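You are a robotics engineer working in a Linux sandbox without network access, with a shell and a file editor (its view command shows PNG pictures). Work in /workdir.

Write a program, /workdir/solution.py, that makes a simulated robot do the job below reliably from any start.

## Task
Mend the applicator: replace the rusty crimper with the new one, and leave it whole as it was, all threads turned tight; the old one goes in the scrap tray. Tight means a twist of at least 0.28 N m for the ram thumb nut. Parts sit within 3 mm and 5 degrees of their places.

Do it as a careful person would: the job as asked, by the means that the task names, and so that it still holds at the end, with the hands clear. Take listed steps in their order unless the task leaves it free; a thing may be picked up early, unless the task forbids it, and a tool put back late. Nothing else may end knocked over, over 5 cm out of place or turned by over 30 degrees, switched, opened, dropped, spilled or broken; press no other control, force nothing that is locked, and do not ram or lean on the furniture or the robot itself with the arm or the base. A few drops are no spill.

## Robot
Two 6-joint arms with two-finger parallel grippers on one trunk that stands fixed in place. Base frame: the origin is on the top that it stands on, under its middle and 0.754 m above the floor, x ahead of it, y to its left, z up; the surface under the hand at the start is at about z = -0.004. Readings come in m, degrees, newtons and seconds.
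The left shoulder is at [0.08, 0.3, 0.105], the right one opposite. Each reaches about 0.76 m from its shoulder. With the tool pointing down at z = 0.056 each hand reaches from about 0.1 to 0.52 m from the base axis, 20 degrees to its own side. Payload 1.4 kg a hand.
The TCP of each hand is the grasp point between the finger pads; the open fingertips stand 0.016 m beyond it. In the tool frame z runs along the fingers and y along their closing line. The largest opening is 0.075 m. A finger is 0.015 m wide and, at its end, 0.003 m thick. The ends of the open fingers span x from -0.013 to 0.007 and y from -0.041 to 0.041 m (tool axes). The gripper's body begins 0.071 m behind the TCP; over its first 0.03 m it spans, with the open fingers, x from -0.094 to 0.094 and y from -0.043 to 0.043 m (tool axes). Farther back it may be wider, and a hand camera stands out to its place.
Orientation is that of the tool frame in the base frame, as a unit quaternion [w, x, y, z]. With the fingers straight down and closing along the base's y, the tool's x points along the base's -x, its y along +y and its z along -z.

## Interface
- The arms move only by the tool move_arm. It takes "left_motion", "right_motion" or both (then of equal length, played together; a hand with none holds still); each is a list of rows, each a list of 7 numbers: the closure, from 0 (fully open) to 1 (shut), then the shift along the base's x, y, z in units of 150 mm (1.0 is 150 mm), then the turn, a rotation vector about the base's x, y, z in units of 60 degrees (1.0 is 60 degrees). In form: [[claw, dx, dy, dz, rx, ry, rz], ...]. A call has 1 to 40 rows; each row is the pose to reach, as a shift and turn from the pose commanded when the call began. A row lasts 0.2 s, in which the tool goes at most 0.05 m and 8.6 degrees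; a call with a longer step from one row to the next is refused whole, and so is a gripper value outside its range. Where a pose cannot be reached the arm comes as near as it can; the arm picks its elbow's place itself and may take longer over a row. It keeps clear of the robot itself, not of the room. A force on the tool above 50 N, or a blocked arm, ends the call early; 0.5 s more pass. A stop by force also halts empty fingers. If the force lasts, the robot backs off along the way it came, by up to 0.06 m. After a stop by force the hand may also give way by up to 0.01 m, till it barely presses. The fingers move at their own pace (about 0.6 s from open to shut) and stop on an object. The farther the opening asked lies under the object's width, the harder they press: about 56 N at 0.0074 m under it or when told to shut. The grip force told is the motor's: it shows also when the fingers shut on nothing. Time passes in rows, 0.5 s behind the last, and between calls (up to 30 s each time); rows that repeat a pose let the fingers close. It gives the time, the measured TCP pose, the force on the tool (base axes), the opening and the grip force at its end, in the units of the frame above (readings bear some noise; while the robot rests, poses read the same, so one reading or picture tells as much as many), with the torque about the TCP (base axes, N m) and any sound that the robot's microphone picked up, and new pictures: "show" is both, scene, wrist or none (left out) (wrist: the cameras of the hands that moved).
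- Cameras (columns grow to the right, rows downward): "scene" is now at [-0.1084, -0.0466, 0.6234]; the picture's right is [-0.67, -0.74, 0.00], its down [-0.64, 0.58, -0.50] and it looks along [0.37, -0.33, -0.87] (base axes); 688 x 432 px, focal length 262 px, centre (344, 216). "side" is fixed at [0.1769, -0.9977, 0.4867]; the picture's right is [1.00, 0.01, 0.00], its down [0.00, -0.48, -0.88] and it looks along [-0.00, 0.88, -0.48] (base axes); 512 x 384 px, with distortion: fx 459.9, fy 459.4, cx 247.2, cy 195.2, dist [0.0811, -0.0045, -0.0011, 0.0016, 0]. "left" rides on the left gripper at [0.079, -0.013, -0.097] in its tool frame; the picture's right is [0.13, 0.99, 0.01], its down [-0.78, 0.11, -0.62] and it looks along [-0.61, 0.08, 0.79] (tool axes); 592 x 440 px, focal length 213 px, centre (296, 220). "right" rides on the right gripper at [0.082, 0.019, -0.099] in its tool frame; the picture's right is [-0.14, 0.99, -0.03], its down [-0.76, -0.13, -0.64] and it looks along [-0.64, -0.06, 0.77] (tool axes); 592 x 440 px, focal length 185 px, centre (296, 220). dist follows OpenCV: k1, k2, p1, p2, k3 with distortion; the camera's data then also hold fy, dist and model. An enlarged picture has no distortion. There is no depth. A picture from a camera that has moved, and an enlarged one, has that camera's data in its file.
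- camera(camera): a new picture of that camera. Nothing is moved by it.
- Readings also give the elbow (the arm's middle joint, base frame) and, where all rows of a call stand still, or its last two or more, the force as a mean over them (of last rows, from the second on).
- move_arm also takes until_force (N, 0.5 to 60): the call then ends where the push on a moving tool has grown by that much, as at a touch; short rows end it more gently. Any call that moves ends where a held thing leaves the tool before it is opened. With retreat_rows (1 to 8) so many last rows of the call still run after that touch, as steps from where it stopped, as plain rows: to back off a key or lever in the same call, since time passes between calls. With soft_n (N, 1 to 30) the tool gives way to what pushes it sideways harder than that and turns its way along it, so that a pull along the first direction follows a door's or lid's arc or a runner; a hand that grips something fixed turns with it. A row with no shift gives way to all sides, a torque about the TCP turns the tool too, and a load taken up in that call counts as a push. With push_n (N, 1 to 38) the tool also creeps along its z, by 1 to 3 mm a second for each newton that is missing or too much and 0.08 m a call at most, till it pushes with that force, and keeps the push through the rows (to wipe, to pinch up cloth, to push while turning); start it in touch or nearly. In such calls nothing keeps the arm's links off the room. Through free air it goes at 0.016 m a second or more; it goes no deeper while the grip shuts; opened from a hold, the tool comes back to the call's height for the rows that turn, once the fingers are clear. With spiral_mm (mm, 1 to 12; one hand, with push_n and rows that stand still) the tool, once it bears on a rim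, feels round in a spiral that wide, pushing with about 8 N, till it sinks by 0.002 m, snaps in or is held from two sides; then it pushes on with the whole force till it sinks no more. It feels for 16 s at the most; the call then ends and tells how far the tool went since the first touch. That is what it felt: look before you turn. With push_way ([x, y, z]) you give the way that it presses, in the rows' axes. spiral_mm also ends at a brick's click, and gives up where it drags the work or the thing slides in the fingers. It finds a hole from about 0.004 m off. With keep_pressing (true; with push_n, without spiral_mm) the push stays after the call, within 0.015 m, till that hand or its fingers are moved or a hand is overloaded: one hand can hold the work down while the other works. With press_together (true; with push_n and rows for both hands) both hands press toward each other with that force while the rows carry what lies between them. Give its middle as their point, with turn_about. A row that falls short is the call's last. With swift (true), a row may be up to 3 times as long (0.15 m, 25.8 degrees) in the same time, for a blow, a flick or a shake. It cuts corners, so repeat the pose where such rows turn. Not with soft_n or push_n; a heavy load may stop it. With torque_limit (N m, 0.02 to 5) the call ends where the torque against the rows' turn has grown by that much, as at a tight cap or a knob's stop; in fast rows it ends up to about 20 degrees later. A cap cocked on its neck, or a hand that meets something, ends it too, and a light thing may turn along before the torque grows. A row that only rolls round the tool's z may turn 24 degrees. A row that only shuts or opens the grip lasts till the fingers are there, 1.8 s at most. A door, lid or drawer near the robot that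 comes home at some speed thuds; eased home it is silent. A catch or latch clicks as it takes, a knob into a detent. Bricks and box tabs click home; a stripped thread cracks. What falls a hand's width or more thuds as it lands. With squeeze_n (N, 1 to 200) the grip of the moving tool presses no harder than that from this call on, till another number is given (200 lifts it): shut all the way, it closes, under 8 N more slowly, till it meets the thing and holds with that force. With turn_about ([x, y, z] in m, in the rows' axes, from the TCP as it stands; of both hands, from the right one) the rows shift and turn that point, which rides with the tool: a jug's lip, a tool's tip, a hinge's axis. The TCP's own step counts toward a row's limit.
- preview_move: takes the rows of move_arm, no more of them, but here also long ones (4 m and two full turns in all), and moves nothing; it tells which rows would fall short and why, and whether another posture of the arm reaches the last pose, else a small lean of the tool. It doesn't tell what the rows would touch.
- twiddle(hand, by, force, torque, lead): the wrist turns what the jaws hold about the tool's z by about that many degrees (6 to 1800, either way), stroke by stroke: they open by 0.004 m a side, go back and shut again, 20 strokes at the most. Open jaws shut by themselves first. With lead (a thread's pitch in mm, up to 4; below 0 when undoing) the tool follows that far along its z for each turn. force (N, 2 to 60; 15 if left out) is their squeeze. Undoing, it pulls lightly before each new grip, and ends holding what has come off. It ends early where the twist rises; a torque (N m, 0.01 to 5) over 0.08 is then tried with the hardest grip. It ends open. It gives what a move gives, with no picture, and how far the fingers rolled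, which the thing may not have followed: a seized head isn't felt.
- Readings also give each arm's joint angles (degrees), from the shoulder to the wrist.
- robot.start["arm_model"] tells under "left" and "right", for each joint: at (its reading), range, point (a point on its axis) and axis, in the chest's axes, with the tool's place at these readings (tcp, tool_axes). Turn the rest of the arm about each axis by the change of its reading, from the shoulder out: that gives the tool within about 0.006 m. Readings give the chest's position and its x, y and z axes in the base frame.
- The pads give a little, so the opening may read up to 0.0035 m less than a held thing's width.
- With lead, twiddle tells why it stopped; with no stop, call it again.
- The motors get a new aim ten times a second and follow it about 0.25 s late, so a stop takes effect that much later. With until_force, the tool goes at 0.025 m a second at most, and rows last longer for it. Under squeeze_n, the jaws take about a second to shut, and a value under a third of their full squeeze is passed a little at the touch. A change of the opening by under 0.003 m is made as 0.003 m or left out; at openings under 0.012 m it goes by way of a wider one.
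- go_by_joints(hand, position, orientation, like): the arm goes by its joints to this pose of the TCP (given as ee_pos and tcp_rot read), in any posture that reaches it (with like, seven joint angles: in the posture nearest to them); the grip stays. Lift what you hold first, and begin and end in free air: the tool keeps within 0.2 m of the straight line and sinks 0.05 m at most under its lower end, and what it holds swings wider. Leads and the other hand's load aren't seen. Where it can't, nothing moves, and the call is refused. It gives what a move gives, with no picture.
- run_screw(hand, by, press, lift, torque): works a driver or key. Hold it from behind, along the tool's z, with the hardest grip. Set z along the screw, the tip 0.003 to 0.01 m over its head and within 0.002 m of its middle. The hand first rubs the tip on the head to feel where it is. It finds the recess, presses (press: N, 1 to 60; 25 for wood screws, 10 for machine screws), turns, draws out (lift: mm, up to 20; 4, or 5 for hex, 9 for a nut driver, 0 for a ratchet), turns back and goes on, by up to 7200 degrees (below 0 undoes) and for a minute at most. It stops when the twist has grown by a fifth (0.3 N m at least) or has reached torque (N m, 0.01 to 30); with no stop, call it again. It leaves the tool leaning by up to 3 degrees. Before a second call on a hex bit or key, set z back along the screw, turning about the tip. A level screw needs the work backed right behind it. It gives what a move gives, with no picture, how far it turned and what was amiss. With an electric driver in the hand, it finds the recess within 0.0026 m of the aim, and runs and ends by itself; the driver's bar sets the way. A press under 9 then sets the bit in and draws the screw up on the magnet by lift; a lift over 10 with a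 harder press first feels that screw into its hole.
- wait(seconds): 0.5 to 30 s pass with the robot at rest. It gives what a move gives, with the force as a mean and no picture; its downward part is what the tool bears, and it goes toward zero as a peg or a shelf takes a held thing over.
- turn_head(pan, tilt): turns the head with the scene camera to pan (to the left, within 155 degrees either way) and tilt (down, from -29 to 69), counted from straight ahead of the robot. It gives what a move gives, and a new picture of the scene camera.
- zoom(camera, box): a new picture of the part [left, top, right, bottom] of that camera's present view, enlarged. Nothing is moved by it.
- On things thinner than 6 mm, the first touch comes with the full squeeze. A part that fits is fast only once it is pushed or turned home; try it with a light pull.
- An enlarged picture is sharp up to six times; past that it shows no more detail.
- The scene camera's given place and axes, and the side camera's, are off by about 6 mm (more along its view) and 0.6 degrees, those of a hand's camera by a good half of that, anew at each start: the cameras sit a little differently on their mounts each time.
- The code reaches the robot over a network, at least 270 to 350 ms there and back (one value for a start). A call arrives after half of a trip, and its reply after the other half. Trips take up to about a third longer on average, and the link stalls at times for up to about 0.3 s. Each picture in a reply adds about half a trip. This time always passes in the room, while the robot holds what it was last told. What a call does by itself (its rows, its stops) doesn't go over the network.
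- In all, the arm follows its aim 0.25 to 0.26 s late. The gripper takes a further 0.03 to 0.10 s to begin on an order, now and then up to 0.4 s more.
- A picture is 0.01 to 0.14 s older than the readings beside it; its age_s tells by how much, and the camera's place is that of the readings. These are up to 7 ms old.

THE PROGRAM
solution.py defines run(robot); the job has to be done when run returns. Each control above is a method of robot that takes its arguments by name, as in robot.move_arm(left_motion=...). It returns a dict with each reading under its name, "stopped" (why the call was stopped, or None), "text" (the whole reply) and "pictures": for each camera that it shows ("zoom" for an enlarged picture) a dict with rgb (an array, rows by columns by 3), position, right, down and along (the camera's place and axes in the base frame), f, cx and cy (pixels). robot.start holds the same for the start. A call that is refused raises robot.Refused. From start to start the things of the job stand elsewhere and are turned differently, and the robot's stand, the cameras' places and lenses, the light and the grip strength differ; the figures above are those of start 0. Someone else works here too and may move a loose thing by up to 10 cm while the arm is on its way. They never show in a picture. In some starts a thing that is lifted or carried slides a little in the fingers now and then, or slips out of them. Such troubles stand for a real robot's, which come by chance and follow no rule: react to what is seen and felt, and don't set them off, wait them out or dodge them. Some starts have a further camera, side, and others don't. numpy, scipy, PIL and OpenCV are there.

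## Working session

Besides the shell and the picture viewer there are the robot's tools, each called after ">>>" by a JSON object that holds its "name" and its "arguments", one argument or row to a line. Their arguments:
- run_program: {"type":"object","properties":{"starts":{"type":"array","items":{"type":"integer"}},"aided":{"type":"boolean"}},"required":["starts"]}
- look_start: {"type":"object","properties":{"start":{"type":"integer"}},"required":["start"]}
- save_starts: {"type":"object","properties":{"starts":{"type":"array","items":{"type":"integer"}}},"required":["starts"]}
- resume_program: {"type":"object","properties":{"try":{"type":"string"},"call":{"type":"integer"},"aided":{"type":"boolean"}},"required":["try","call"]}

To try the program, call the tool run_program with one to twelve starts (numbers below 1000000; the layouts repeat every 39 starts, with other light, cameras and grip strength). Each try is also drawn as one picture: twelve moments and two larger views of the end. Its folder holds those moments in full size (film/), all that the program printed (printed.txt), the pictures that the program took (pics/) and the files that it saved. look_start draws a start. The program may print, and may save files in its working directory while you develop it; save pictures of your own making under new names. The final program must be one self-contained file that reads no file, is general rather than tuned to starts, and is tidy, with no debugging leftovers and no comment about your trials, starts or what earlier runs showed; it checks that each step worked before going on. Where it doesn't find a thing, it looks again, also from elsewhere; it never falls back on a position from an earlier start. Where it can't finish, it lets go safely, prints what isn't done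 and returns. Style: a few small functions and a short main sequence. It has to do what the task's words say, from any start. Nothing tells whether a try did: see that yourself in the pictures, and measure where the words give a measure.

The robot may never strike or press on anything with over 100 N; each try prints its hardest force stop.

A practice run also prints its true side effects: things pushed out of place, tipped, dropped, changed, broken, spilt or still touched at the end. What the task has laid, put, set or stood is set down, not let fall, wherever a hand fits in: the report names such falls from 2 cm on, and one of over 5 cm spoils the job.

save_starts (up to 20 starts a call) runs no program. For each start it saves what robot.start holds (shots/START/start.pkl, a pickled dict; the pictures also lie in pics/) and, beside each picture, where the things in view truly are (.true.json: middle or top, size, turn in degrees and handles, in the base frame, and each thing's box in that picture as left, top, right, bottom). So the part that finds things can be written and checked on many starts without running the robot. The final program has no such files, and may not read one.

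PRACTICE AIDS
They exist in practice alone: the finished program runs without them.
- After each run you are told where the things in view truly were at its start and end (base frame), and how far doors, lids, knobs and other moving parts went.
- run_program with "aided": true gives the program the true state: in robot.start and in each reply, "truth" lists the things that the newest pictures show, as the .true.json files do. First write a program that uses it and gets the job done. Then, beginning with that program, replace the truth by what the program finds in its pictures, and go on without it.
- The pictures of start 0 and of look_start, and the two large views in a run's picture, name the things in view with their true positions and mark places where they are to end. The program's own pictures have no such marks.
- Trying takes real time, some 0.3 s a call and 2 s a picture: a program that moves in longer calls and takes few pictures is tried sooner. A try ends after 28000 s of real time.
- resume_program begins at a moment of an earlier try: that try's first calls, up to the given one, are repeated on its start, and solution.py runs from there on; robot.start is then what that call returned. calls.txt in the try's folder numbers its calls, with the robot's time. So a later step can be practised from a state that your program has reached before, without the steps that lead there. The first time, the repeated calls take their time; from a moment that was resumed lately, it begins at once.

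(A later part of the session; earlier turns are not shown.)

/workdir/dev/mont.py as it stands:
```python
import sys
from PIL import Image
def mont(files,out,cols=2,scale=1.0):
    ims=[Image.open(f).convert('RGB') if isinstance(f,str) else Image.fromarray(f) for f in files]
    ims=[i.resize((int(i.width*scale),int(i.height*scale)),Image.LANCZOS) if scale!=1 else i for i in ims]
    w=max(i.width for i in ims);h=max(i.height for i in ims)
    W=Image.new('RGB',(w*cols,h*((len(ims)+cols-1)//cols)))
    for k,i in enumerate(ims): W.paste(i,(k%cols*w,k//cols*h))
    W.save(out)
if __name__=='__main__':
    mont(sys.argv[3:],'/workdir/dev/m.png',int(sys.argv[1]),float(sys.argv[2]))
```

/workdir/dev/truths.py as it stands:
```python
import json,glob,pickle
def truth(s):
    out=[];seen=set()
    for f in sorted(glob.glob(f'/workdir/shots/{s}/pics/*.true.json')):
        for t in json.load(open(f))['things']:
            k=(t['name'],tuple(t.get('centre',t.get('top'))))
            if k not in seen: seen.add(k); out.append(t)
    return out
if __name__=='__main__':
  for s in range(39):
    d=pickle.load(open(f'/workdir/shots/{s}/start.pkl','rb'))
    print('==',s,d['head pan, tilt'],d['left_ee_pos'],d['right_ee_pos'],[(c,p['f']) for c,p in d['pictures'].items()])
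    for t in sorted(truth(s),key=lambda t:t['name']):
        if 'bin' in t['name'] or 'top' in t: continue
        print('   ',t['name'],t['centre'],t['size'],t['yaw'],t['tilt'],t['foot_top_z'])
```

View /workdir/dev/m.png

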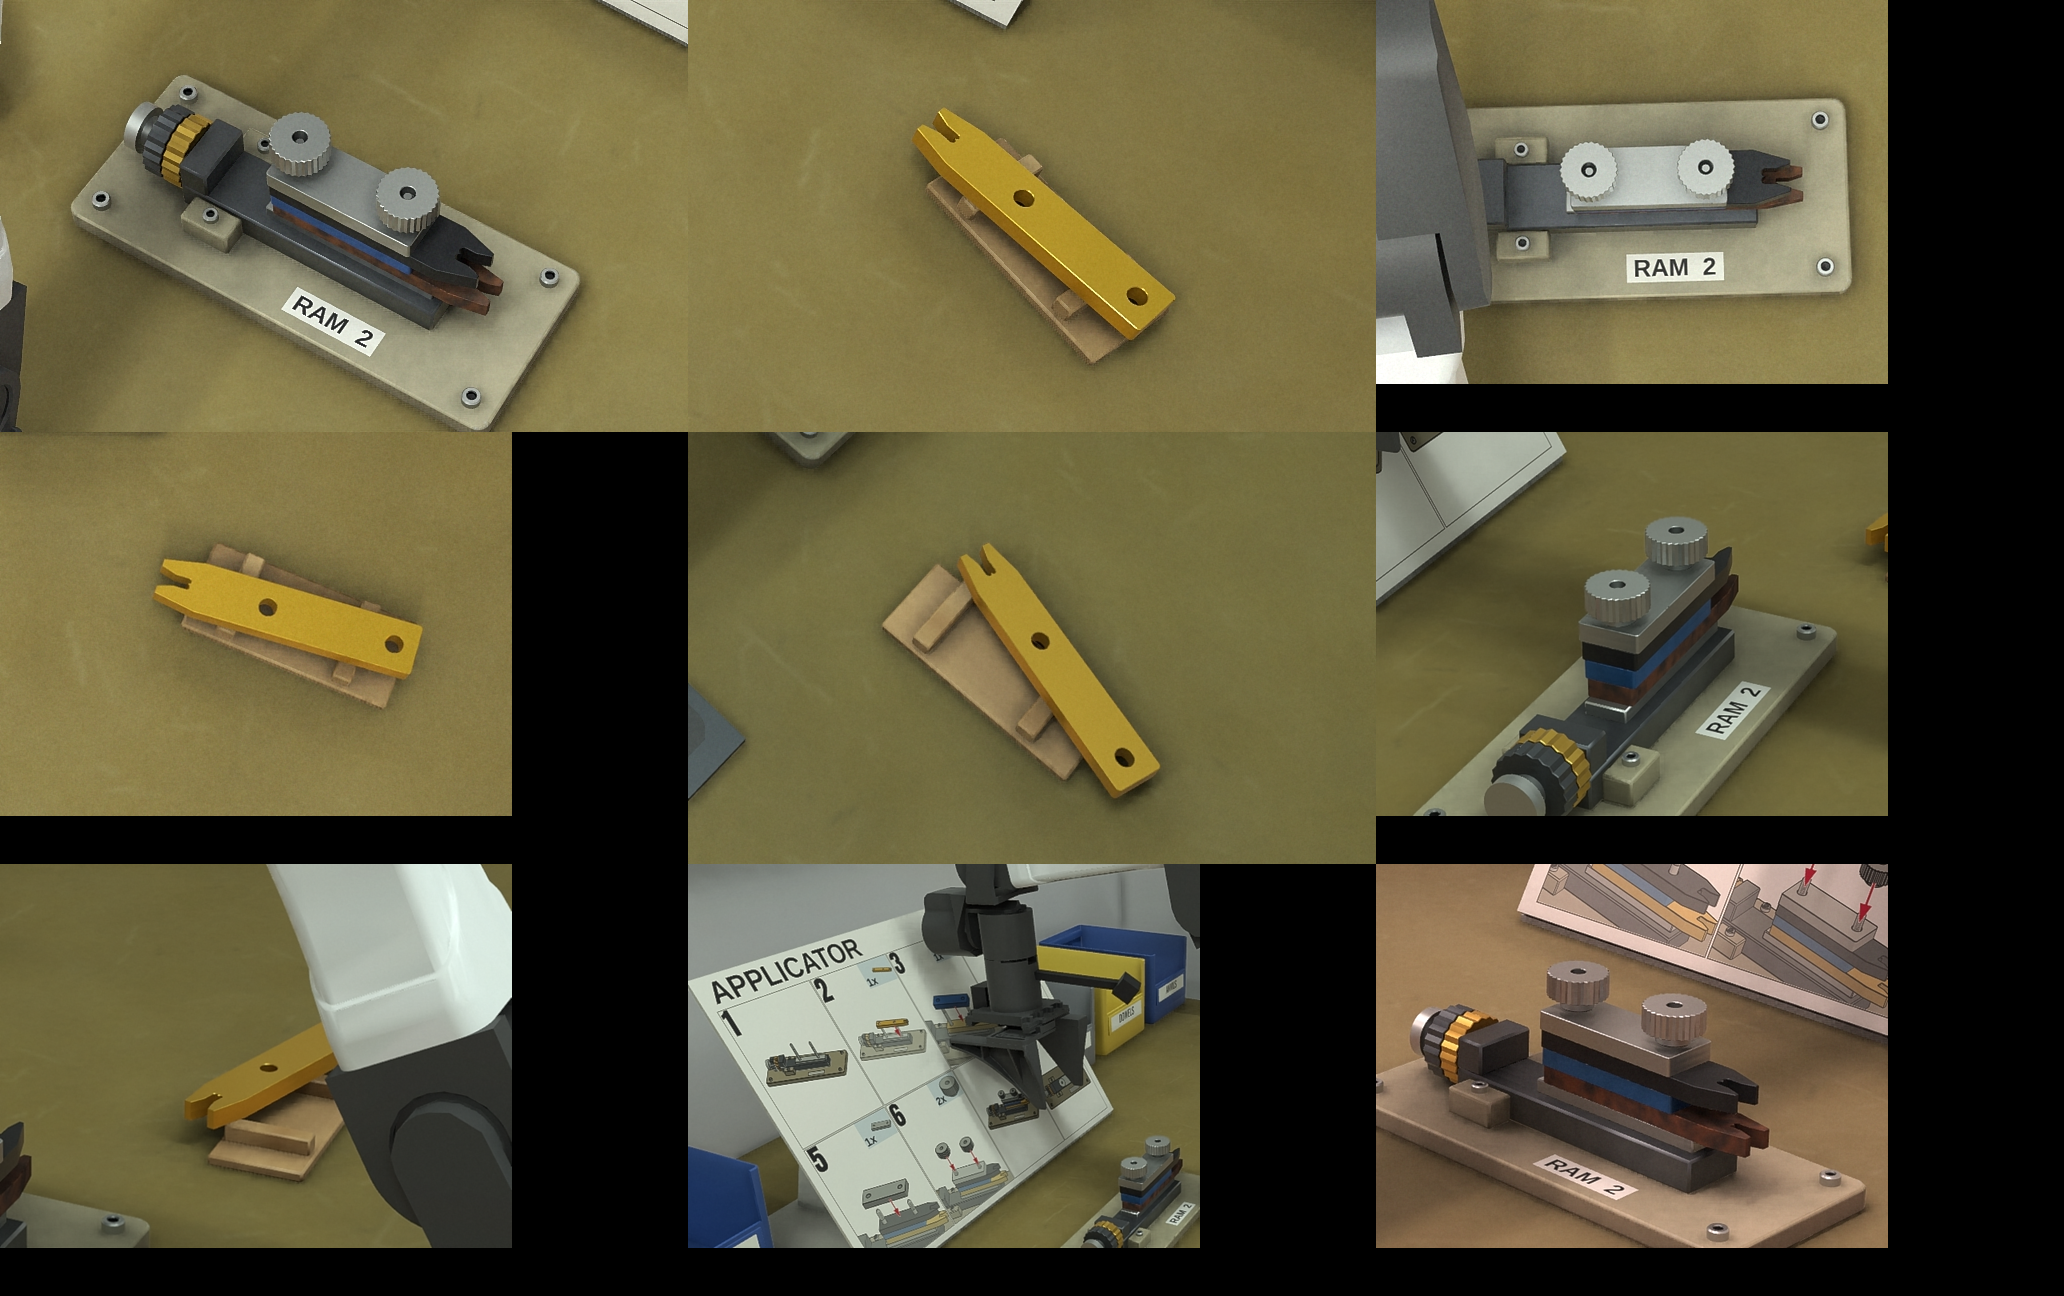

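```bash
cd /workdir
cat > dev/lab.py <<'E'
import numpy as np, pickle
from scipy.spatial.transform import Rotation as Rot
class Rec:
    """records all calls"""
    def __init__(s,robot,keep=True):
        s.__dict__['r']=robot; s.__dict__['f']=open('log.pkl','wb'); s.__dict__['n']=0
        s.dump('start',{},robot.start)
    def dump(s,name,kw,r):
        q=dict(r); q['pictures']={c:{a:b for a,b in p.items() if a!='rgb'} for c,p in r.get('pictures',{}).items()}
        pickle.dump((s.n,name,kw,q),s.f); s.f.flush(); s.__dict__['n']+=1
    def __getattr__(s,name):
        a=getattr(s.r,name)
        if name in('start','Refused'): return a
        def call(**kw):
            r=a(**kw); s.dump(name,kw,r); return r
        return call
def load(d):
    out=[]
    with open(d+'/log.pkl','rb') as f:
        while True:
            try: out.append(pickle.load(f))
            except EOFError: return out
def quat(q): return Rot.from_quat([q[1],q[2],q[3],q[0]]).as_matrix()
def down(psi):
    c,s=np.cos(np.radians(psi)),np.sin(np.radians(psi))
    return np.array([[c,s,0],[s,-c,0],[0,0,-1.]])
def proj(p,X):
    d=np.array(X)-p['position']; z=d@p['along']
    return np.array([p['cx']+p['f']*(d@p['right'])/z,p['cy']+p['f']*(d@p['down'])/z])
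def things(r):
    t=r['truth']; t=t['things'] if isinstance(t,dict) else t
    return t
class Arm:
    def __init__(s,robot,h): s.robot=robot; s.h=h; s.r=robot.start; s.claw=0
    @property
    def p(s): return np.array(s.r[s.h+'_ee_pos'])
    @property
    def R(s): return quat(s.r[s.h+'_tcp_rot'])
    def rel(s,d,w=(0,0,0),claw=None,step=.025,n=None,**kw):
        if claw is not None: s.claw=claw
        d=np.array(d,float);w=np.array(w,float)
        n=n or int(max(1,np.ceil(np.linalg.norm(d)/step),np.ceil(np.linalg.norm(w)/7)))
        rows=[[s.claw,*(d*(i+1)/n/.15),*(w*(i+1)/n/60)] for i in range(n)]
        s.r=s.robot.move_arm(**{s.h+'_motion':[[float(x) for x in r] for r in rows]},**kw); return s.r
    def to(s,p,R,it=1,**kw):
        for i in range(it):
            s.rel(np.array(p)-s.p,Rot.from_matrix(R@s.R.T).as_rotvec(degrees=True),**kw)
        return s.r
    def say(s,tag=''):
        h=s.h;r=s.r
        print(tag,r['clock'],r[h+'_ee_pos'],r[h+'_joint angles'],'F',r[h+'_force'],'T',r[h+'_ft_torque'],'gap',r[h+'_finger_gap'],r[h+'_grip_force'],r['stopped'] or '')
    def zoom(s,uv,k):
        w,h=592,440
        u=np.clip(uv[0],w/k/2,w-w/k/2);v=np.clip(uv[1],h/k/2,h-h/k/2)
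        return s.robot.zoom(camera=s.h,box=[int(u-w/k/2),int(v-h/k/2),int(u+w/k/2),int(v+h/k/2)])['pictures']['zoom']
    def pic(s): return s.robot.camera(camera=s.h)['pictures'][s.h]
E
cat > solution.py <<'E'
import sys; sys.path.insert(0,'/workdir/dev')
from lab import *
def run(robot):
    robot=Rec(robot)
    T={t['name']:t for t in things(robot.start) if 'centre' in t}
    c=np.array(T['clamp plate']['centre']); yaw=T['clamp plate']['yaw']
    a=Arm(robot,'left' if c[1]>0 else 'right')
    print(robot.preview_move(**{a.h+'_motion':[[0,0,0,0,0,0,0],[0,0,0,1,0,0,0]]})['text'])
    for psi,z in ((270,.15),(180,.15),(180,.11),(225,.11),(270,.11),(315,.11),(360,.11),(360,.15)):
        p=[c[0],c[1],z];R=down(yaw+psi)
        for i in range(3):
            a.to(p,R)
            print(psi,np.round((a.p-p)*1000,1),np.round(Rot.from_matrix(a.R@R.T).as_rotvec(degrees=True),1),a.r[a.h+'_force'])
        q=a.pic()
        a.zoom(proj(q,c-[0,0,.02]),2)
    print(a.r['text'])
    print(robot.camera(camera=a.h).keys())
E
```

```text
(no output)
```

>>> {"name": "run_program", "arguments": {
  "starts": [1],
  "aided": true
}}

```text
start 1: the program ran to its end; ended at 44 s after 42 calls; force stops 0; side effects: none; picture: runs/004_start1/film.png
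truly, at the start (base frame, m): crimper middle [0.331, -0.053, 0.012], turned 66.0 degrees; blue spacer middle [0.253, 0.201, 0.039], turned -96.0 degrees; outer punch middle [0.252, 0.187, 0.047], turned -96.0 degrees; clamp plate middle [0.253, 0.201, 0.055], turned -96.0 degrees; ram thumb nut middle [0.255, 0.227, 0.068], turned -73.0 degrees; ram thumb nut middle [0.25, 0.175, 0.067], turned -96.0 degrees; rusty crimper middle [0.251, 0.184, 0.031], turned -96.0 degrees; scrap tray top [0.266, 0.465, 0.0], turned -135.0 degrees; leaflet middle [0.54, 0.169, 0.125], turned -98.0 degrees; dowels bin middle [0.59, -0.302, 0.06], turned -95.0 degrees; scrap tray middle [0.266, 0.465, 0.011], turned -135.0 degrees; anvils bin middle [0.575, -0.463, 0.06], turned -95.0 degrees; crimper rest middle [0.33, -0.061, 0.002], turned -120.0 degrees; spacers bin middle [0.606, -0.141, 0.06], turned -96.0 degrees; guides bin middle [0.666, 0.468, 0.06], turned -96.0 degrees
truly, at the end (base frame, m): crimper middle [0.331, -0.053, 0.012], turned 66.0 degrees; blue spacer middle [0.253, 0.201, 0.039], turned -96.0 degrees; outer punch middle [0.252, 0.187, 0.047], turned -96.0 degrees; clamp plate middle [0.253, 0.201, 0.055], turned -96.0 degrees; ram thumb nut middle [0.255, 0.227, 0.068], turned -73.0 degrees; ram thumb nut middle [0.25, 0.175, 0.067], turned -96.0 degrees; rusty crimper middle [0.251, 0.184, 0.031], turned -96.0 degrees; scrap tray top [0.266, 0.465, 0.0], turned -135.0 degrees; dowels bin middle [0.59, -0.302, 0.06], turned -95.0 degrees; anvils bin middle [0.575, -0.463, 0.06], turned -95.0 degrees; crimper rest middle [0.33, -0.061, 0.002], turned -120.0 degrees; spacers bin middle [0.606, -0.141, 0.06], turned -96.0 degrees; leaflet middle [0.54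, 0.169, 0.125], turned -98.0 degrees; scrap tray middle [0.266, 0.465, 0.011], turned -135.0 degrees
left hand would fall short: row 2 (row 2: joint 4 at its end (1 is at the shoulder); short by 0.115 m and 0.0 degrees; no clear posture reaches the last pose from here; it does with the tool turned by [0.0, -30.0, 0.0] degrees about the base axes)
270 [ 3.1 -1.2 -0.4] [-0.5 -0.2  0.2] [2.2, -0.2, 0.9]
270 [-0.3  0.7  0.7] [-0.1  0.3  0. ] [1.3, 0.6, -0.5]
270 [-1.3  1.  -1. ] [0.1 0.3 0. ] [4.5, -1.5, 1.6]
180 [ 1.4 -1.2  0.4] [-0.5 -0.5  0.6] [1.3, -0.7, 0.5]
180 [-1.4 -0.1 -0.7] [-0.3 -0.2  0.1] [0.8, -0.4, -1.6]
180 [-1.7  1.2 -0.7] [ 0.   0.2 -0.2] [-1.0, 1.6, -2.4]
180 [-0.3  0.   4. ] [-0.2  0.  -0.5] [0.2, -0.3, 1.2]
180 [ 0.4 -1.1  0.3] [-0.2 -0.1 -0.5] [0.4, 0.4, 1.9]
180 [ 0.1  0.1 -0.7] [ 0.2  0.2 -0.1] [-0.7, 0.5, -1.0]
225 [-3.3  2.  -3.2] [ 0.3  0.7 -0.5] [-1.0, 0.3, -1.6]
225 [0.7 0.3 0.3] [-0.  -0.1  0.3] [-0.7, 0.9, -2.2]
225 [0.3 0.1 0.2] [0.  0.1 0.4] [-1.3, 0.6, -1.7]
270 [ 1.  -2.6 -0.2] [ 0.3 -0.1 -0.8] [-1.7, 0.0, -0.9]
270 [2.7 1.  0.3] [ 0.1 -0.3  0.5] [1.9, -2.3, -0.5]
270 [1.5 1.2 0.9] [ 0.2 -0.1  0.4] [2.8, -0.6, 1.0]
315 [-1.3 -1.8  0. ] [-0.2 -0.3 -0.8] [-0.6, -1.8, 0.0]
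315 [-0.7 -0.2  0.2] [-0.3 -0.2  0.2] [-0.4, -0.1, 0.0]
315 [-1.6  0.3 -0.7] [0.  0.3 0.3] [-1.3, 0.2, -1.5]
360 [ 3. -1.  2.] [-0.3 -0.4 -0. ] [2.8, -0.1, 0.8]
360 [-1.1  0.5 -0.7] [-0.1  0.2  0.2] [2.5, -0.5, 1.1]
360 [-1.   0.8 -0.7] [-0.1  0.2  0.2] [-0.2, -1.1, 0.4]
360 [-2.6  1.4 -2.4] [0.  0.3 0.1] [-1.4, 1.0, -3.0]
360 [0.3 0.2 0.6] [-0.  -0.2 -0. ] [-2.4, 1.6, -2.5]
360 [0.5 0.  0.6] [-0.1 -0.1  0.1] [-1.5, 1.2, -1.2]
clock: 41.8
left_ee_pos: [0.2535, 0.201, 0.1506]
left_tcp_rot: [0.0, -0.67, 0.743, -0.001]
left_force: [-1.5, 1.2, -1.2]
left_ft_torque: [-0.03, 0.0, -0.03]
left_finger_gap: 0.075
left_grip_force: 0.0
left_joint angles: [15.6, -14.3, 0.0, 111.2, 82.9, 90.0, 99.6]
left_elbow: [0.0161, 0.3121, 0.3608]
right_ee_pos: [0.3955, -0.2952, 0.1191]
right_tcp_rot: [-0.019, 0.001, 1.0, 0.003]
right_force: [-0.6, 0.5, -0.6]
right_ft_torque: [0.01, 0.02, -0.02]
right_finger_gap: 0.075
right_grip_force: 0.1
right_joint angles: [0.6, 26.3, 0.0, 73.8, 82.1, 89.6, 0.6]
right_elbow: [0.1969, -0.2989, 0.342]
left joints allow a turn about the tool's z of: [230.0, -10.0]
chest position: [0.0001, -0.0001, 0.1049]
chest axes: [[1.0, 0.0, 0.0], [0.0, 1.0, 0.0], [0.0, 0.0, 1.0]]
head pan, tilt: [25.6, 62.8]
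dict_keys(['stopped', 'text', 'taken', 'truth', 'pictures'])
```

```bash
cd /workdir; python3 dev/mont.py 3 1 runs/004_start1/pics/{004_left,009_left,014_left,005_zoom,015_zoom,020_zoom,025_zoom,035_zoom,034_left}.png; python3 - <<'E'
import sys; sys.path.insert(0,'dev')
from lab import *
L=load('runs/004_start1')
print(L[5][1:3],{k:v for k,v in L[5][3].items() if k!='truth'})
print(L[5][3]['truth'])
E
ls runs/004_start1/pics | tr '\n' ' '
```

```text
('camera', {'camera': 'left'}) {'stopped': None, 'text': 'taken', 'taken': '', 'pictures': {'left': {'position': array([0.1641, 0.1999, 0.2437]), 'right': array([-0.1219,  0.9924, -0.0178]), 'down': array([0.6934, 0.0979, 0.7138]), 'along': array([ 0.7101,  0.0746, -0.7001]), 'f': 175.5, 'cx': 296.0, 'cy': 220.0, 'age_s': 0.108}}}
[{'name': 'crimper', 'centre': [0.331, -0.053, 0.012], 'size': [0.105, 0.021, 0.008], 'yaw': 66.0, 'tilt': 0, 'foot_top_z': [0.008, 0.016]}, {'name': 'blue spacer', 'centre': [0.253, 0.201, 0.039], 'size': [0.07, 0.023, 0.008], 'yaw': -96.0, 'tilt': 0, 'foot_top_z': [0.035, 0.043]}, {'name': 'outer punch', 'centre': [0.252, 0.187, 0.047], 'size': [0.099, 0.025, 0.008], 'yaw': -96.0, 'tilt': 0, 'foot_top_z': [0.043, 0.051]}, {'name': 'clamp plate', 'centre': [0.253, 0.201, 0.055], 'size': [0.07, 0.027, 0.008], 'yaw': -96.0, 'tilt': 0, 'foot_top_z': [0.051, 0.059]}, {'name': 'ram thumb nut', 'centre': [0.255, 0.227, 0.068], 'size': [0.026, 0.026, 0.015], 'yaw': -73.0, 'tilt': 0, 'foot_top_z': [0.06, 0.076]}, {'name': 'ram thumb nut', 'centre': [0.25, 0.175, 0.067], 'size': [0.026, 0.026, 0.015], 'yaw': -96.0, 'tilt': 0, 'foot_top_z': [0.059, 0.075]}, {'name': 'rusty crimper', 'centre': [0.251, 0.184, 0.031], 'size': [0.105, 0.021, 0.008], 'yaw': -96.0, 'tilt': 0, 'foot_top_z': [0.026, 0.035]}, {'name':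 'scrap tray', 'top': [0.266, 0.465, 0.0], 'size': [0.13, 0.085], 'yaw': -135.0}, {'name': 'dowels bin', 'centre': [0.59, -0.302, 0.06], 'size': [0.148, 0.219, 0.129], 'yaw': -95.0, 'tilt': 0, 'foot_top_z': [-0.004, 0.125], 'handles': [[0.484, -0.292, 0.063]]}, {'name': 'anvils bin', 'centre': [0.575, -0.463, 0.06], 'size': [0.148, 0.219, 0.129], 'yaw': -95.0, 'tilt': 0, 'foot_top_z': [-0.004, 0.125], 'handles': [[0.468, -0.454, 0.063]]}, {'name': 'crimper rest', 'centre': [0.33, -0.061, 0.002], 'size': [0.087, 0.038, 0.012], 'yaw': -120.0, 'tilt': 0, 'foot_top_z': [-0.004, 0.008]}, {'name': 'spacers bin', 'centre': [0.606, -0.141, 0.06], 'size': [0.148, 0.219, 0.129], 'yaw': -96.0, 'tilt': 0, 'foot_top_z': [-0.004, 0.125], 'handles': [[0.5, -0.129, 0.063]]}, {'name': 'leaflet', 'centre': [0.54, 0.169, 0.125], 'size': [0.41, 0.188, 0.259], 'yaw': -98.0, 'tilt': 0, 'foot_top_z': [-0.004, 0.255]}, {'name': 'scrap tray', 'centre': [0.266, 0.465, 0.011], 'size': [0.139, 0.095, 0.03], 'yaw': -135.0, 'tilt': 0, 'foot_top_z': [-0.004, 0.026]}]
000_left.json 000_left.png 000_right.json 000_right.png 000_scene.json 000_scene.png 000_side.json 000_side.png 005_left.json 005_left.png 006_zoom.json 006_zoom.png 012_left.json 012_left.png 013_zoom.json 013_zoom.png 017_left.json 017_left.png 018_zoom.json 018_zoom.png 023_left.json 023_left.png 024_zoom.json 024_zoom.png 029_left.json 029_left.png 030_zoom.json 030_zoom.png 035_left.json 035_left.png 036_zoom.json 036_zoom.png 041_left.json 041_left.png 042_zoom.json 042_zoom.png 047_left.json 047_left.png 048_zoom.json 048_zoom.png 049_left.json 049_left.png Traceback (most recent call last):
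  File "/workdir/dev/mont.py", line 11, in <module>
    mont(sys.argv[3:],'/workdir/dev/m.png',int(sys.argv[1]),float(sys.argv[2]))
    ~~~~^^^^^^^^^^^^^^^^^^^^^^^^^^^^^^^^^^^^^^^^^^^^^^^^^^^^^^^^^^^^^^^^^^^^^^^
  File "/workdir/dev/mont.py", line 4, in mont
    ims=[Image.open(f).convert('RGB') if isinstance(f,str) else Image.fromarray(f) for f in files]
         ~~~~~~~~~~^^^
    fp = builtins.open(filename, "rb")
FileNotFoundError: [Errno 2] No such file or directory: 'runs/004_start1/pics/004_left.png'
```

```bash
cd /workdir; df -h . | tail -1; head -14 runs/004_start1/calls.txt; python3 dev/mont.py 3 1 runs/004_start1/pics/{005_left,012_left,017_left,006_zoom,018_zoom,024_zoom,030_zoom,042_zoom,041_left}.png
```

```text
/dev/vda        252G  1.6G   80G   2% /
1 0.2 s preview_move
2 2.5 s move_arm
3 3.5 s move_arm
4 4.5 s move_arm
5 4.9 s camera
6 5.4 s zoom
7 9.0 s move_arm
8 10.1 s move_arm
9 11.3 s move_arm
10 11.7 s camera
11 12.2 s zoom
12 13.6 s move_arm
13 14.7 s move_arm
14 15.7 s move_arm
```

View /workdir/dev/m.png

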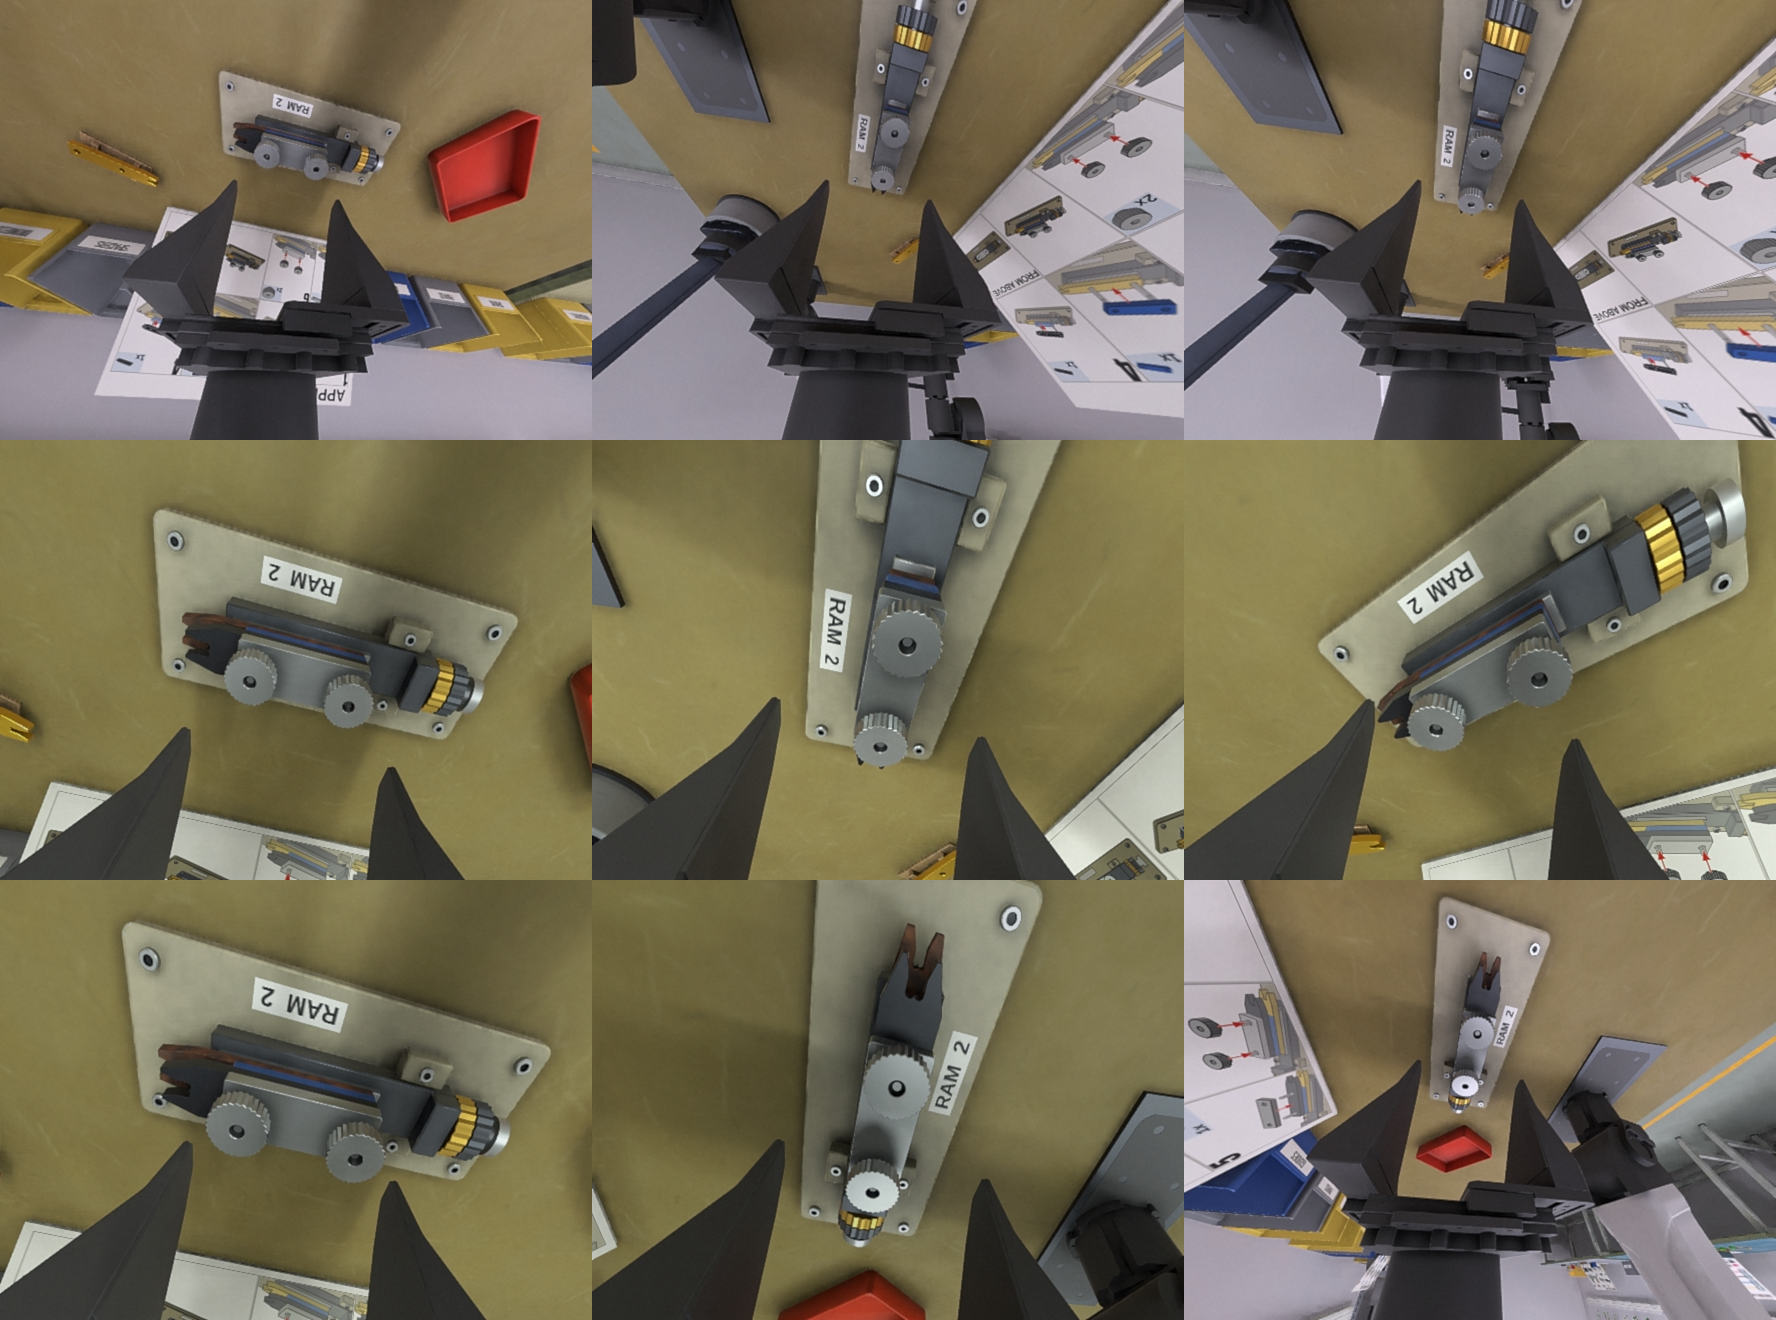

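```bash
cd /workdir; cat >> dev/lab.py <<'E'
import json,glob,cv2
def rdpic(f):
    p=json.load(open(f[:-4]+'.json'))
    for k in('position','right','down','along'): p[k]=np.array(p[k])
    p['rgb']=cv2.imread(f)[:,:,::-1].copy(); p['file']=f
    return p
def loadrun(d):
    """log with pictures attached (by order)"""
    L=load(d); fs=[f for f in sorted(glob.glob(d+'/pics/*.png'),key=lambda f:int(f.split('/')[-1].split('_')[0])) if not f.split('/')[-1].startswith('000_')]
    i=0
    for n,name,kw,r in L[1:]:
        for c in r['pictures']:
            r['pictures'][c]['file']=fs[i]; i+=1
    assert i==len(fs),(i,len(fs))
    return L
def save(im,f='/workdir/dev/m.png'): cv2.imwrite(f,np.ascontiguousarray(im[:,:,::-1]))
E
cat > dev/ba0.py <<'E'
from lab import *
from scipy.optimize import least_squares
obs={'006':dict(A=(175,100),B=(495,193),C=(178,225),D=(439,288),E=(410,200),F=(382,265),P=(249,241),M=(348,266.5),l1=(266,116.5),l2=(342,138),l3=(336,163),l4=(261,143)),
'030':dict(A=(149,79),B=(523,186.5),C=(159,221),D=(454,289),E=(427,194.5),F=(392,266.5),P=(236,251.5),M=(354.5,280),l1=(260,96),l2=(348,121),l3=(338,152),l4=(253,129)),
'042':dict(A=(419,38),B=(311.5,348.5),D=(222,332),E=(311,304),F=(243,291),P=(304.5,207.5),M=(280.5,313),l4=(357,152),l1=(386,162),l2=(363,234),l3=(336,226)),
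'024':dict(A=(157,214),D=(538,143),E=(397.5,93.5),F=(429.5,185),P=(252,289.5),M=(355,239),l1=(214,159),l2=(285,111),l3=(300,135),l4=(230,180)),
'018':dict(A=(229,290.5),C=(326.5,309.5),E=(282,45),F=(389,78),P=(288.5,307),M=(315.5,205),l1=(228,227),l2=(235,148),l3=(260,153),l4=(250,232))}
pics={k:rdpic(f'/workdir/runs/004_start1/pics/{k}_zoom.png') for k in obs}
def pts(m):
    xa,xb,ya,xe,ye,ze,zn,lx0,lx1,ly0,ly1,lz,za=m
    return dict(A=(xa,-ya,za),B=(xb,-ya,za),C=(xa,ya,za),D=(xb,ya,za),E=(xe,-ye,ze),F=(xe,ye,ze),P=(25,0,77),M=(-25,0,zn),l1=(lx1,ly0,lz),l2=(lx0,ly0,lz),l3=(lx0,ly1,lz),l4=(lx1,ly1,lz))
m0=[75,-100,33,-55,20,20,77,-10,30,-38,-25,8,10]
Ra=Rot.from_euler('z',-96,degrees=True).as_matrix(); ta=np.array([.253,.201,-.004])
x0=list(m0)
for k,p in pics.items():
    Rc=np.array([p['right'],p['down'],p['along']])
    x0+=[*Rot.from_matrix(Rc@Ra).as_rotvec(),*(Rc@(ta-p['position'])*1000/1.03)]
def res(x):
    P=pts(x[:13]);o=[]
    for i,(k,p) in enumerate(pics.items()):
        v=x[13+6*i:19+6*i]
        for n,uv in obs[k].items():
            c=Rot.from_rotvec(v[:3]).apply(P[n])+v[3:]
            o+=[p['cx']+p['f']*c[0]/c[2]-uv[0],p['cy']+p['f']*c[1]/c[2]-uv[1]]
    return o
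r=least_squares(res,x0);print(np.round(r.x[:13],1),np.std(r.fun))
pickle.dump({k:r.x[13+6*i:19+6*i] for i,k in enumerate(pics)},open('ba0.pkl','wb'))
ims=[]
for k,z in (('006',r.x[11]),('030',r.x[5]),('042',38),('042',54)):
    i=list(pics).index(k);v=r.x[13+6*i:19+6*i];p=pics[k]
    X,Y=np.meshgrid(np.arange(-130,100,.25),np.arange(50,-50,-.25))
    c=Rot.from_rotvec(v[:3]).apply(np.stack([X,Y,X*0+z],-1).reshape(-1,3))+v[3:]
    uv=(c[:,:2]/c[:,2:]*p['f']+[p['cx'],p['cy']]).reshape(*X.shape,2).astype('f4')
    im=cv2.remap(p['rgb'],uv,None,cv2.INTER_CUBIC)
    for x in range(-120,100,10):
        for y in range(-40,50,10): cv2.circle(im,((x+130)*4,(50-y)*4),1 if x%50 else 2,(255,0,0),-1)
    ims.append(im)
save(np.vstack([np.hstack(ims[:2]),np.hstack(ims[2:])]))
for i,k in enumerate(pics):
    a=np.array(x0[13+6*i:19+6*i]);b=r.x[13+6*i:19+6*i]
    print(k,np.round((Rot.from_rotvec(b[:3]).inv()*Rot.from_rotvec(a[:3])).as_rotvec(degrees=True),1),np.round(-Rot.from_rotvec(b[:3]).inv().apply(b[3:])+Rot.from_rotvec(a[:3]).inv().apply(a[3:]),1))
E
cd dev; python3 ba0.py
```

```text
[  76.9 -110.2   34.1  -58.9   21.8   24.4   78.4  -12.6   30.   -38.9
  -25.5    9.8   12.4] 0.9802664408108639
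006 [-0.1 -0.5  0.7] [ 1.5  2.8 -1.8]
030 [ 0.2 -0.3  0.5] [ 1.   1.8 -1.9]
042 [ 0.5 -1.2  0.1] [-3.9 -2.3  0.6]
024 [ 0.3 -0.1  0.7] [ 4.1 -1.  -2.5]
018 [0.3 0.  0.3] [ 4.7 -3.4 -2.5]
```

View /workdir/dev/m.png

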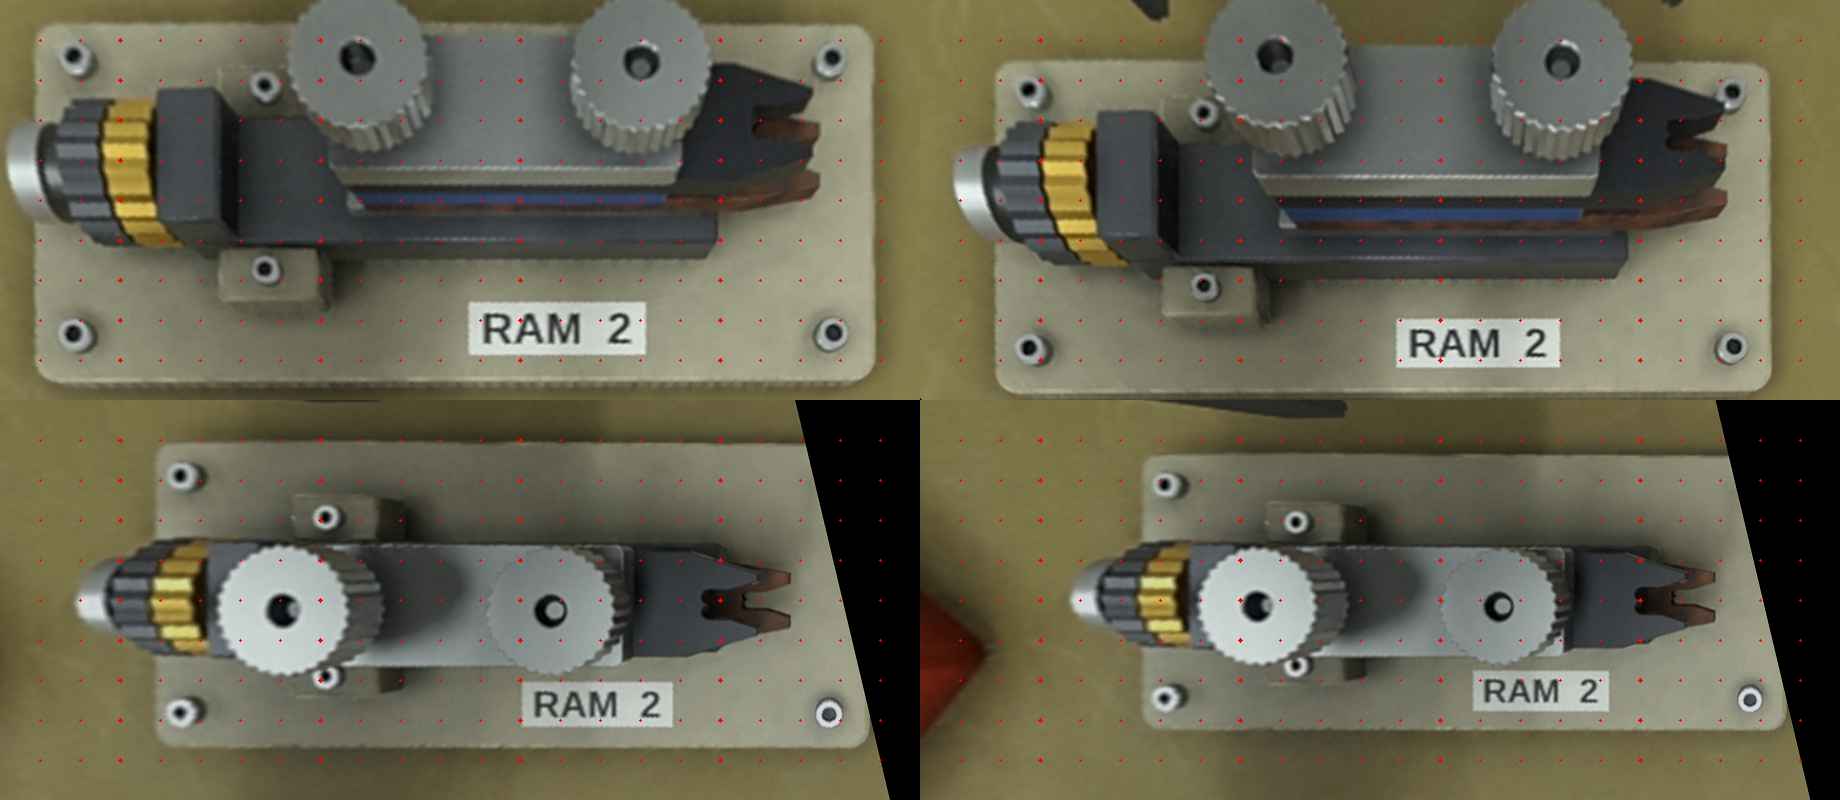

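```bash
cd /workdir/dev; cat > t3.py <<'E'
from truths import *
import numpy as np
rows={};S={}
for s in range(39):
    L=truth(s);T={t['name']:t for t in L if 'centre' in t}
    N=[t for t in L if t['name']=='ram thumb nut']
    P=['rusty crimper','blue spacer','outer punch','clamp plate']
    k=sum(T[n]['size'][0] for n in P)/(102+68+96+68)
    z0=T['scrap tray']['foot_top_z'][0]
    S[s]=k*1000
    def add(n,v): rows.setdefault(n,[]).append(np.array(v)/k)
    add('studs',np.linalg.norm(np.subtract(N[0]['centre'],N[1]['centre'])[:2]))
    for n in P:
        add(n+' size',T[n]['size']); add(n+' z',np.array([*T[n]['foot_top_z'],T[n]['centre'][2]])-z0)
        add(n+' off',np.linalg.norm(np.subtract(T[n]['centre'],T['clamp plate']['centre'])[:2]))
    for n in N: add('nut',n['size']); add('nutz',np.array(n['foot_top_z'])-T['clamp plate']['foot_top_z'][1])
    rows.setdefault('tray',[]).append(np.array(T['scrap tray']['size'])*1000)
    rows.setdefault('rest',[]).append(np.array(T['crimper rest']['size'])*1000)
    rows.setdefault('k',[]).append(k*1000)
for n,v in rows.items(): print(n,np.round(np.mean(v,0),2),np.round(np.std(v,0),2),np.round(np.min(v,0),2),np.round(np.max(v,0),2))
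E
python3 t3.py; cat > ../solution.py <<'E'
import sys; sys.path.insert(0,'/workdir/dev')
from lab import *
import time
def run(robot):
    t0=time.time()
    robot=Rec(robot)
    T={t['name']:t for t in things(robot.start) if 'centre' in t}
    c=np.array(T['clamp plate']['centre']); yaw=T['clamp plate']['yaw']
    a=Arm(robot,'left' if c[1]>0 else 'right')
    q0=robot.start['pictures'][a.h]
    cp=a.R.T@(q0['position']-a.p); cR={k:a.R.T@q0[k] for k in('right','down','along')}
    def shot(P,m=15):
        q=dict(q0,position=a.p+a.R@cp,**{k:a.R@v for k,v in cR.items()})
        uv=np.array([proj(q,X) for X in P]); lo=np.maximum(uv.min(0)-m,0); hi=np.minimum(uv.max(0)+m,[592,440])
        k=np.clip(min(592/(hi-lo)[0],440/(hi-lo)[1]),1.05,6)
        a.zoom((lo+hi)/2,k)
    Ra=Rot.from_euler('z',yaw,degrees=True).as_matrix()
    box=[c*[1,1,0]+Ra@[x,y,0.005] for x in(-.12,.09) for y in(-.045,.045)]+[c*[1,1,0]+Ra@[x,0,0.08] for x in(-.04,.04)]
    a.to([.28,a.p[1],.14],down(180))
    for claw in (.65,1,0):
        a.rel([0,0,0],claw=claw,n=4); a.say()
        shot([a.p+a.R@[x,y,z] for x in(-.01,.01) for y in(-.045,.045) for z in(-.03,.016)],8)
    base=np.array([.06,np.sign(c[1])*.3])
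    for psi,dx,dy,z in ((270,0,0,.15),(225,0,0,.11),(180,0,0,.1),(180,0,0,.14),(180,0,.12,.08),(230,-.03,.1,.12),(270,0,0,.1),(270,.03,0,.15),(270,-.05,0,.11),(315,0,0,.11),(360,0,0,.1),(360,0,0,.14),(360,0,-.12,.08),(320,-.03,-.1,.12),(270,0,0,.15)):
        p=np.array([c[0]+dx,c[1]+dy,z])
        az=np.degrees(np.arctan2(*(p[:2]-base)[::-1]))
        psi=np.clip(yaw+psi,az+180-120,az+180+120)
        a.to([*a.p[:2],max(a.p[2],.11)],a.R) if a.p[2]<.095 else 0
        a.to([*p[:2],max(z,.1)],down(psi))
        a.to(p,down(psi))
        shot(box)
    print('real',time.time()-t0)
E
```

```text
studs 50.1 0.5 49.18 50.94
rusty crimper size [102.    19.98   8.  ] [0.28 0.31 0.29] [101.49  19.53   7.54] [102.55  20.49   8.48]
rusty crimper z [29.93 38.03 33.98] [0.45 0.4  0.42] [29.13 37.21 33.2 ] [30.74 38.93 34.83]
rusty crimper off 17.04 0.37 16.19 17.77
blue spacer size [68.01 21.98  8.  ] [0.21 0.31 0.29] [67.62 21.49  7.54] [68.41 22.46  8.48]
blue spacer z [38.01 45.96 42.01] [0.37 0.38 0.33] [37.21 45.25 41.25] [38.84 46.65 42.72]
blue spacer off 0.0 0.0 0.0 0.0
outer punch size [95.97 24.03  8.  ] [0.23 0.29 0.29] [95.56 23.56  7.54] [96.49 24.46  8.48]
outer punch z [45.93 53.94 49.86] [0.37 0.38 0.4 ] [45.25 53.23 49.06] [46.6  54.71 50.61]
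outer punch off 14.0 0.33 13.16 14.65
clamp plate size [68.01 26.06  8.  ] [0.21 0.28 0.29] [67.62 25.54  7.54] [68.41 26.52  8.48]
clamp plate z [53.86 61.84 57.94] [0.44 0.49 0.41] [52.95 60.73 57.02] [54.71 62.75 58.7 ]
clamp plate off 0.0 0.0 0.0 0.0
nut [25.04 25.04 14.94] [0.28 0.28 0.25] [24.56 24.56 14.56] [25.47 25.47 15.46]
nutz [ 0.65 15.62] [0.75 0.74] [ 0.   14.17] [ 2.8  17.73]
tray [150.82  89.9   28.03] [7.4  3.77 1.27] [139.  84.  26.] [162.  97.  30.]
rest [91.67 39.95 13.03] [3.63 1.57 0.62] [86. 38. 12.] [99. 43. 14.]
k 1.01 0.04 0.93 1.08
```

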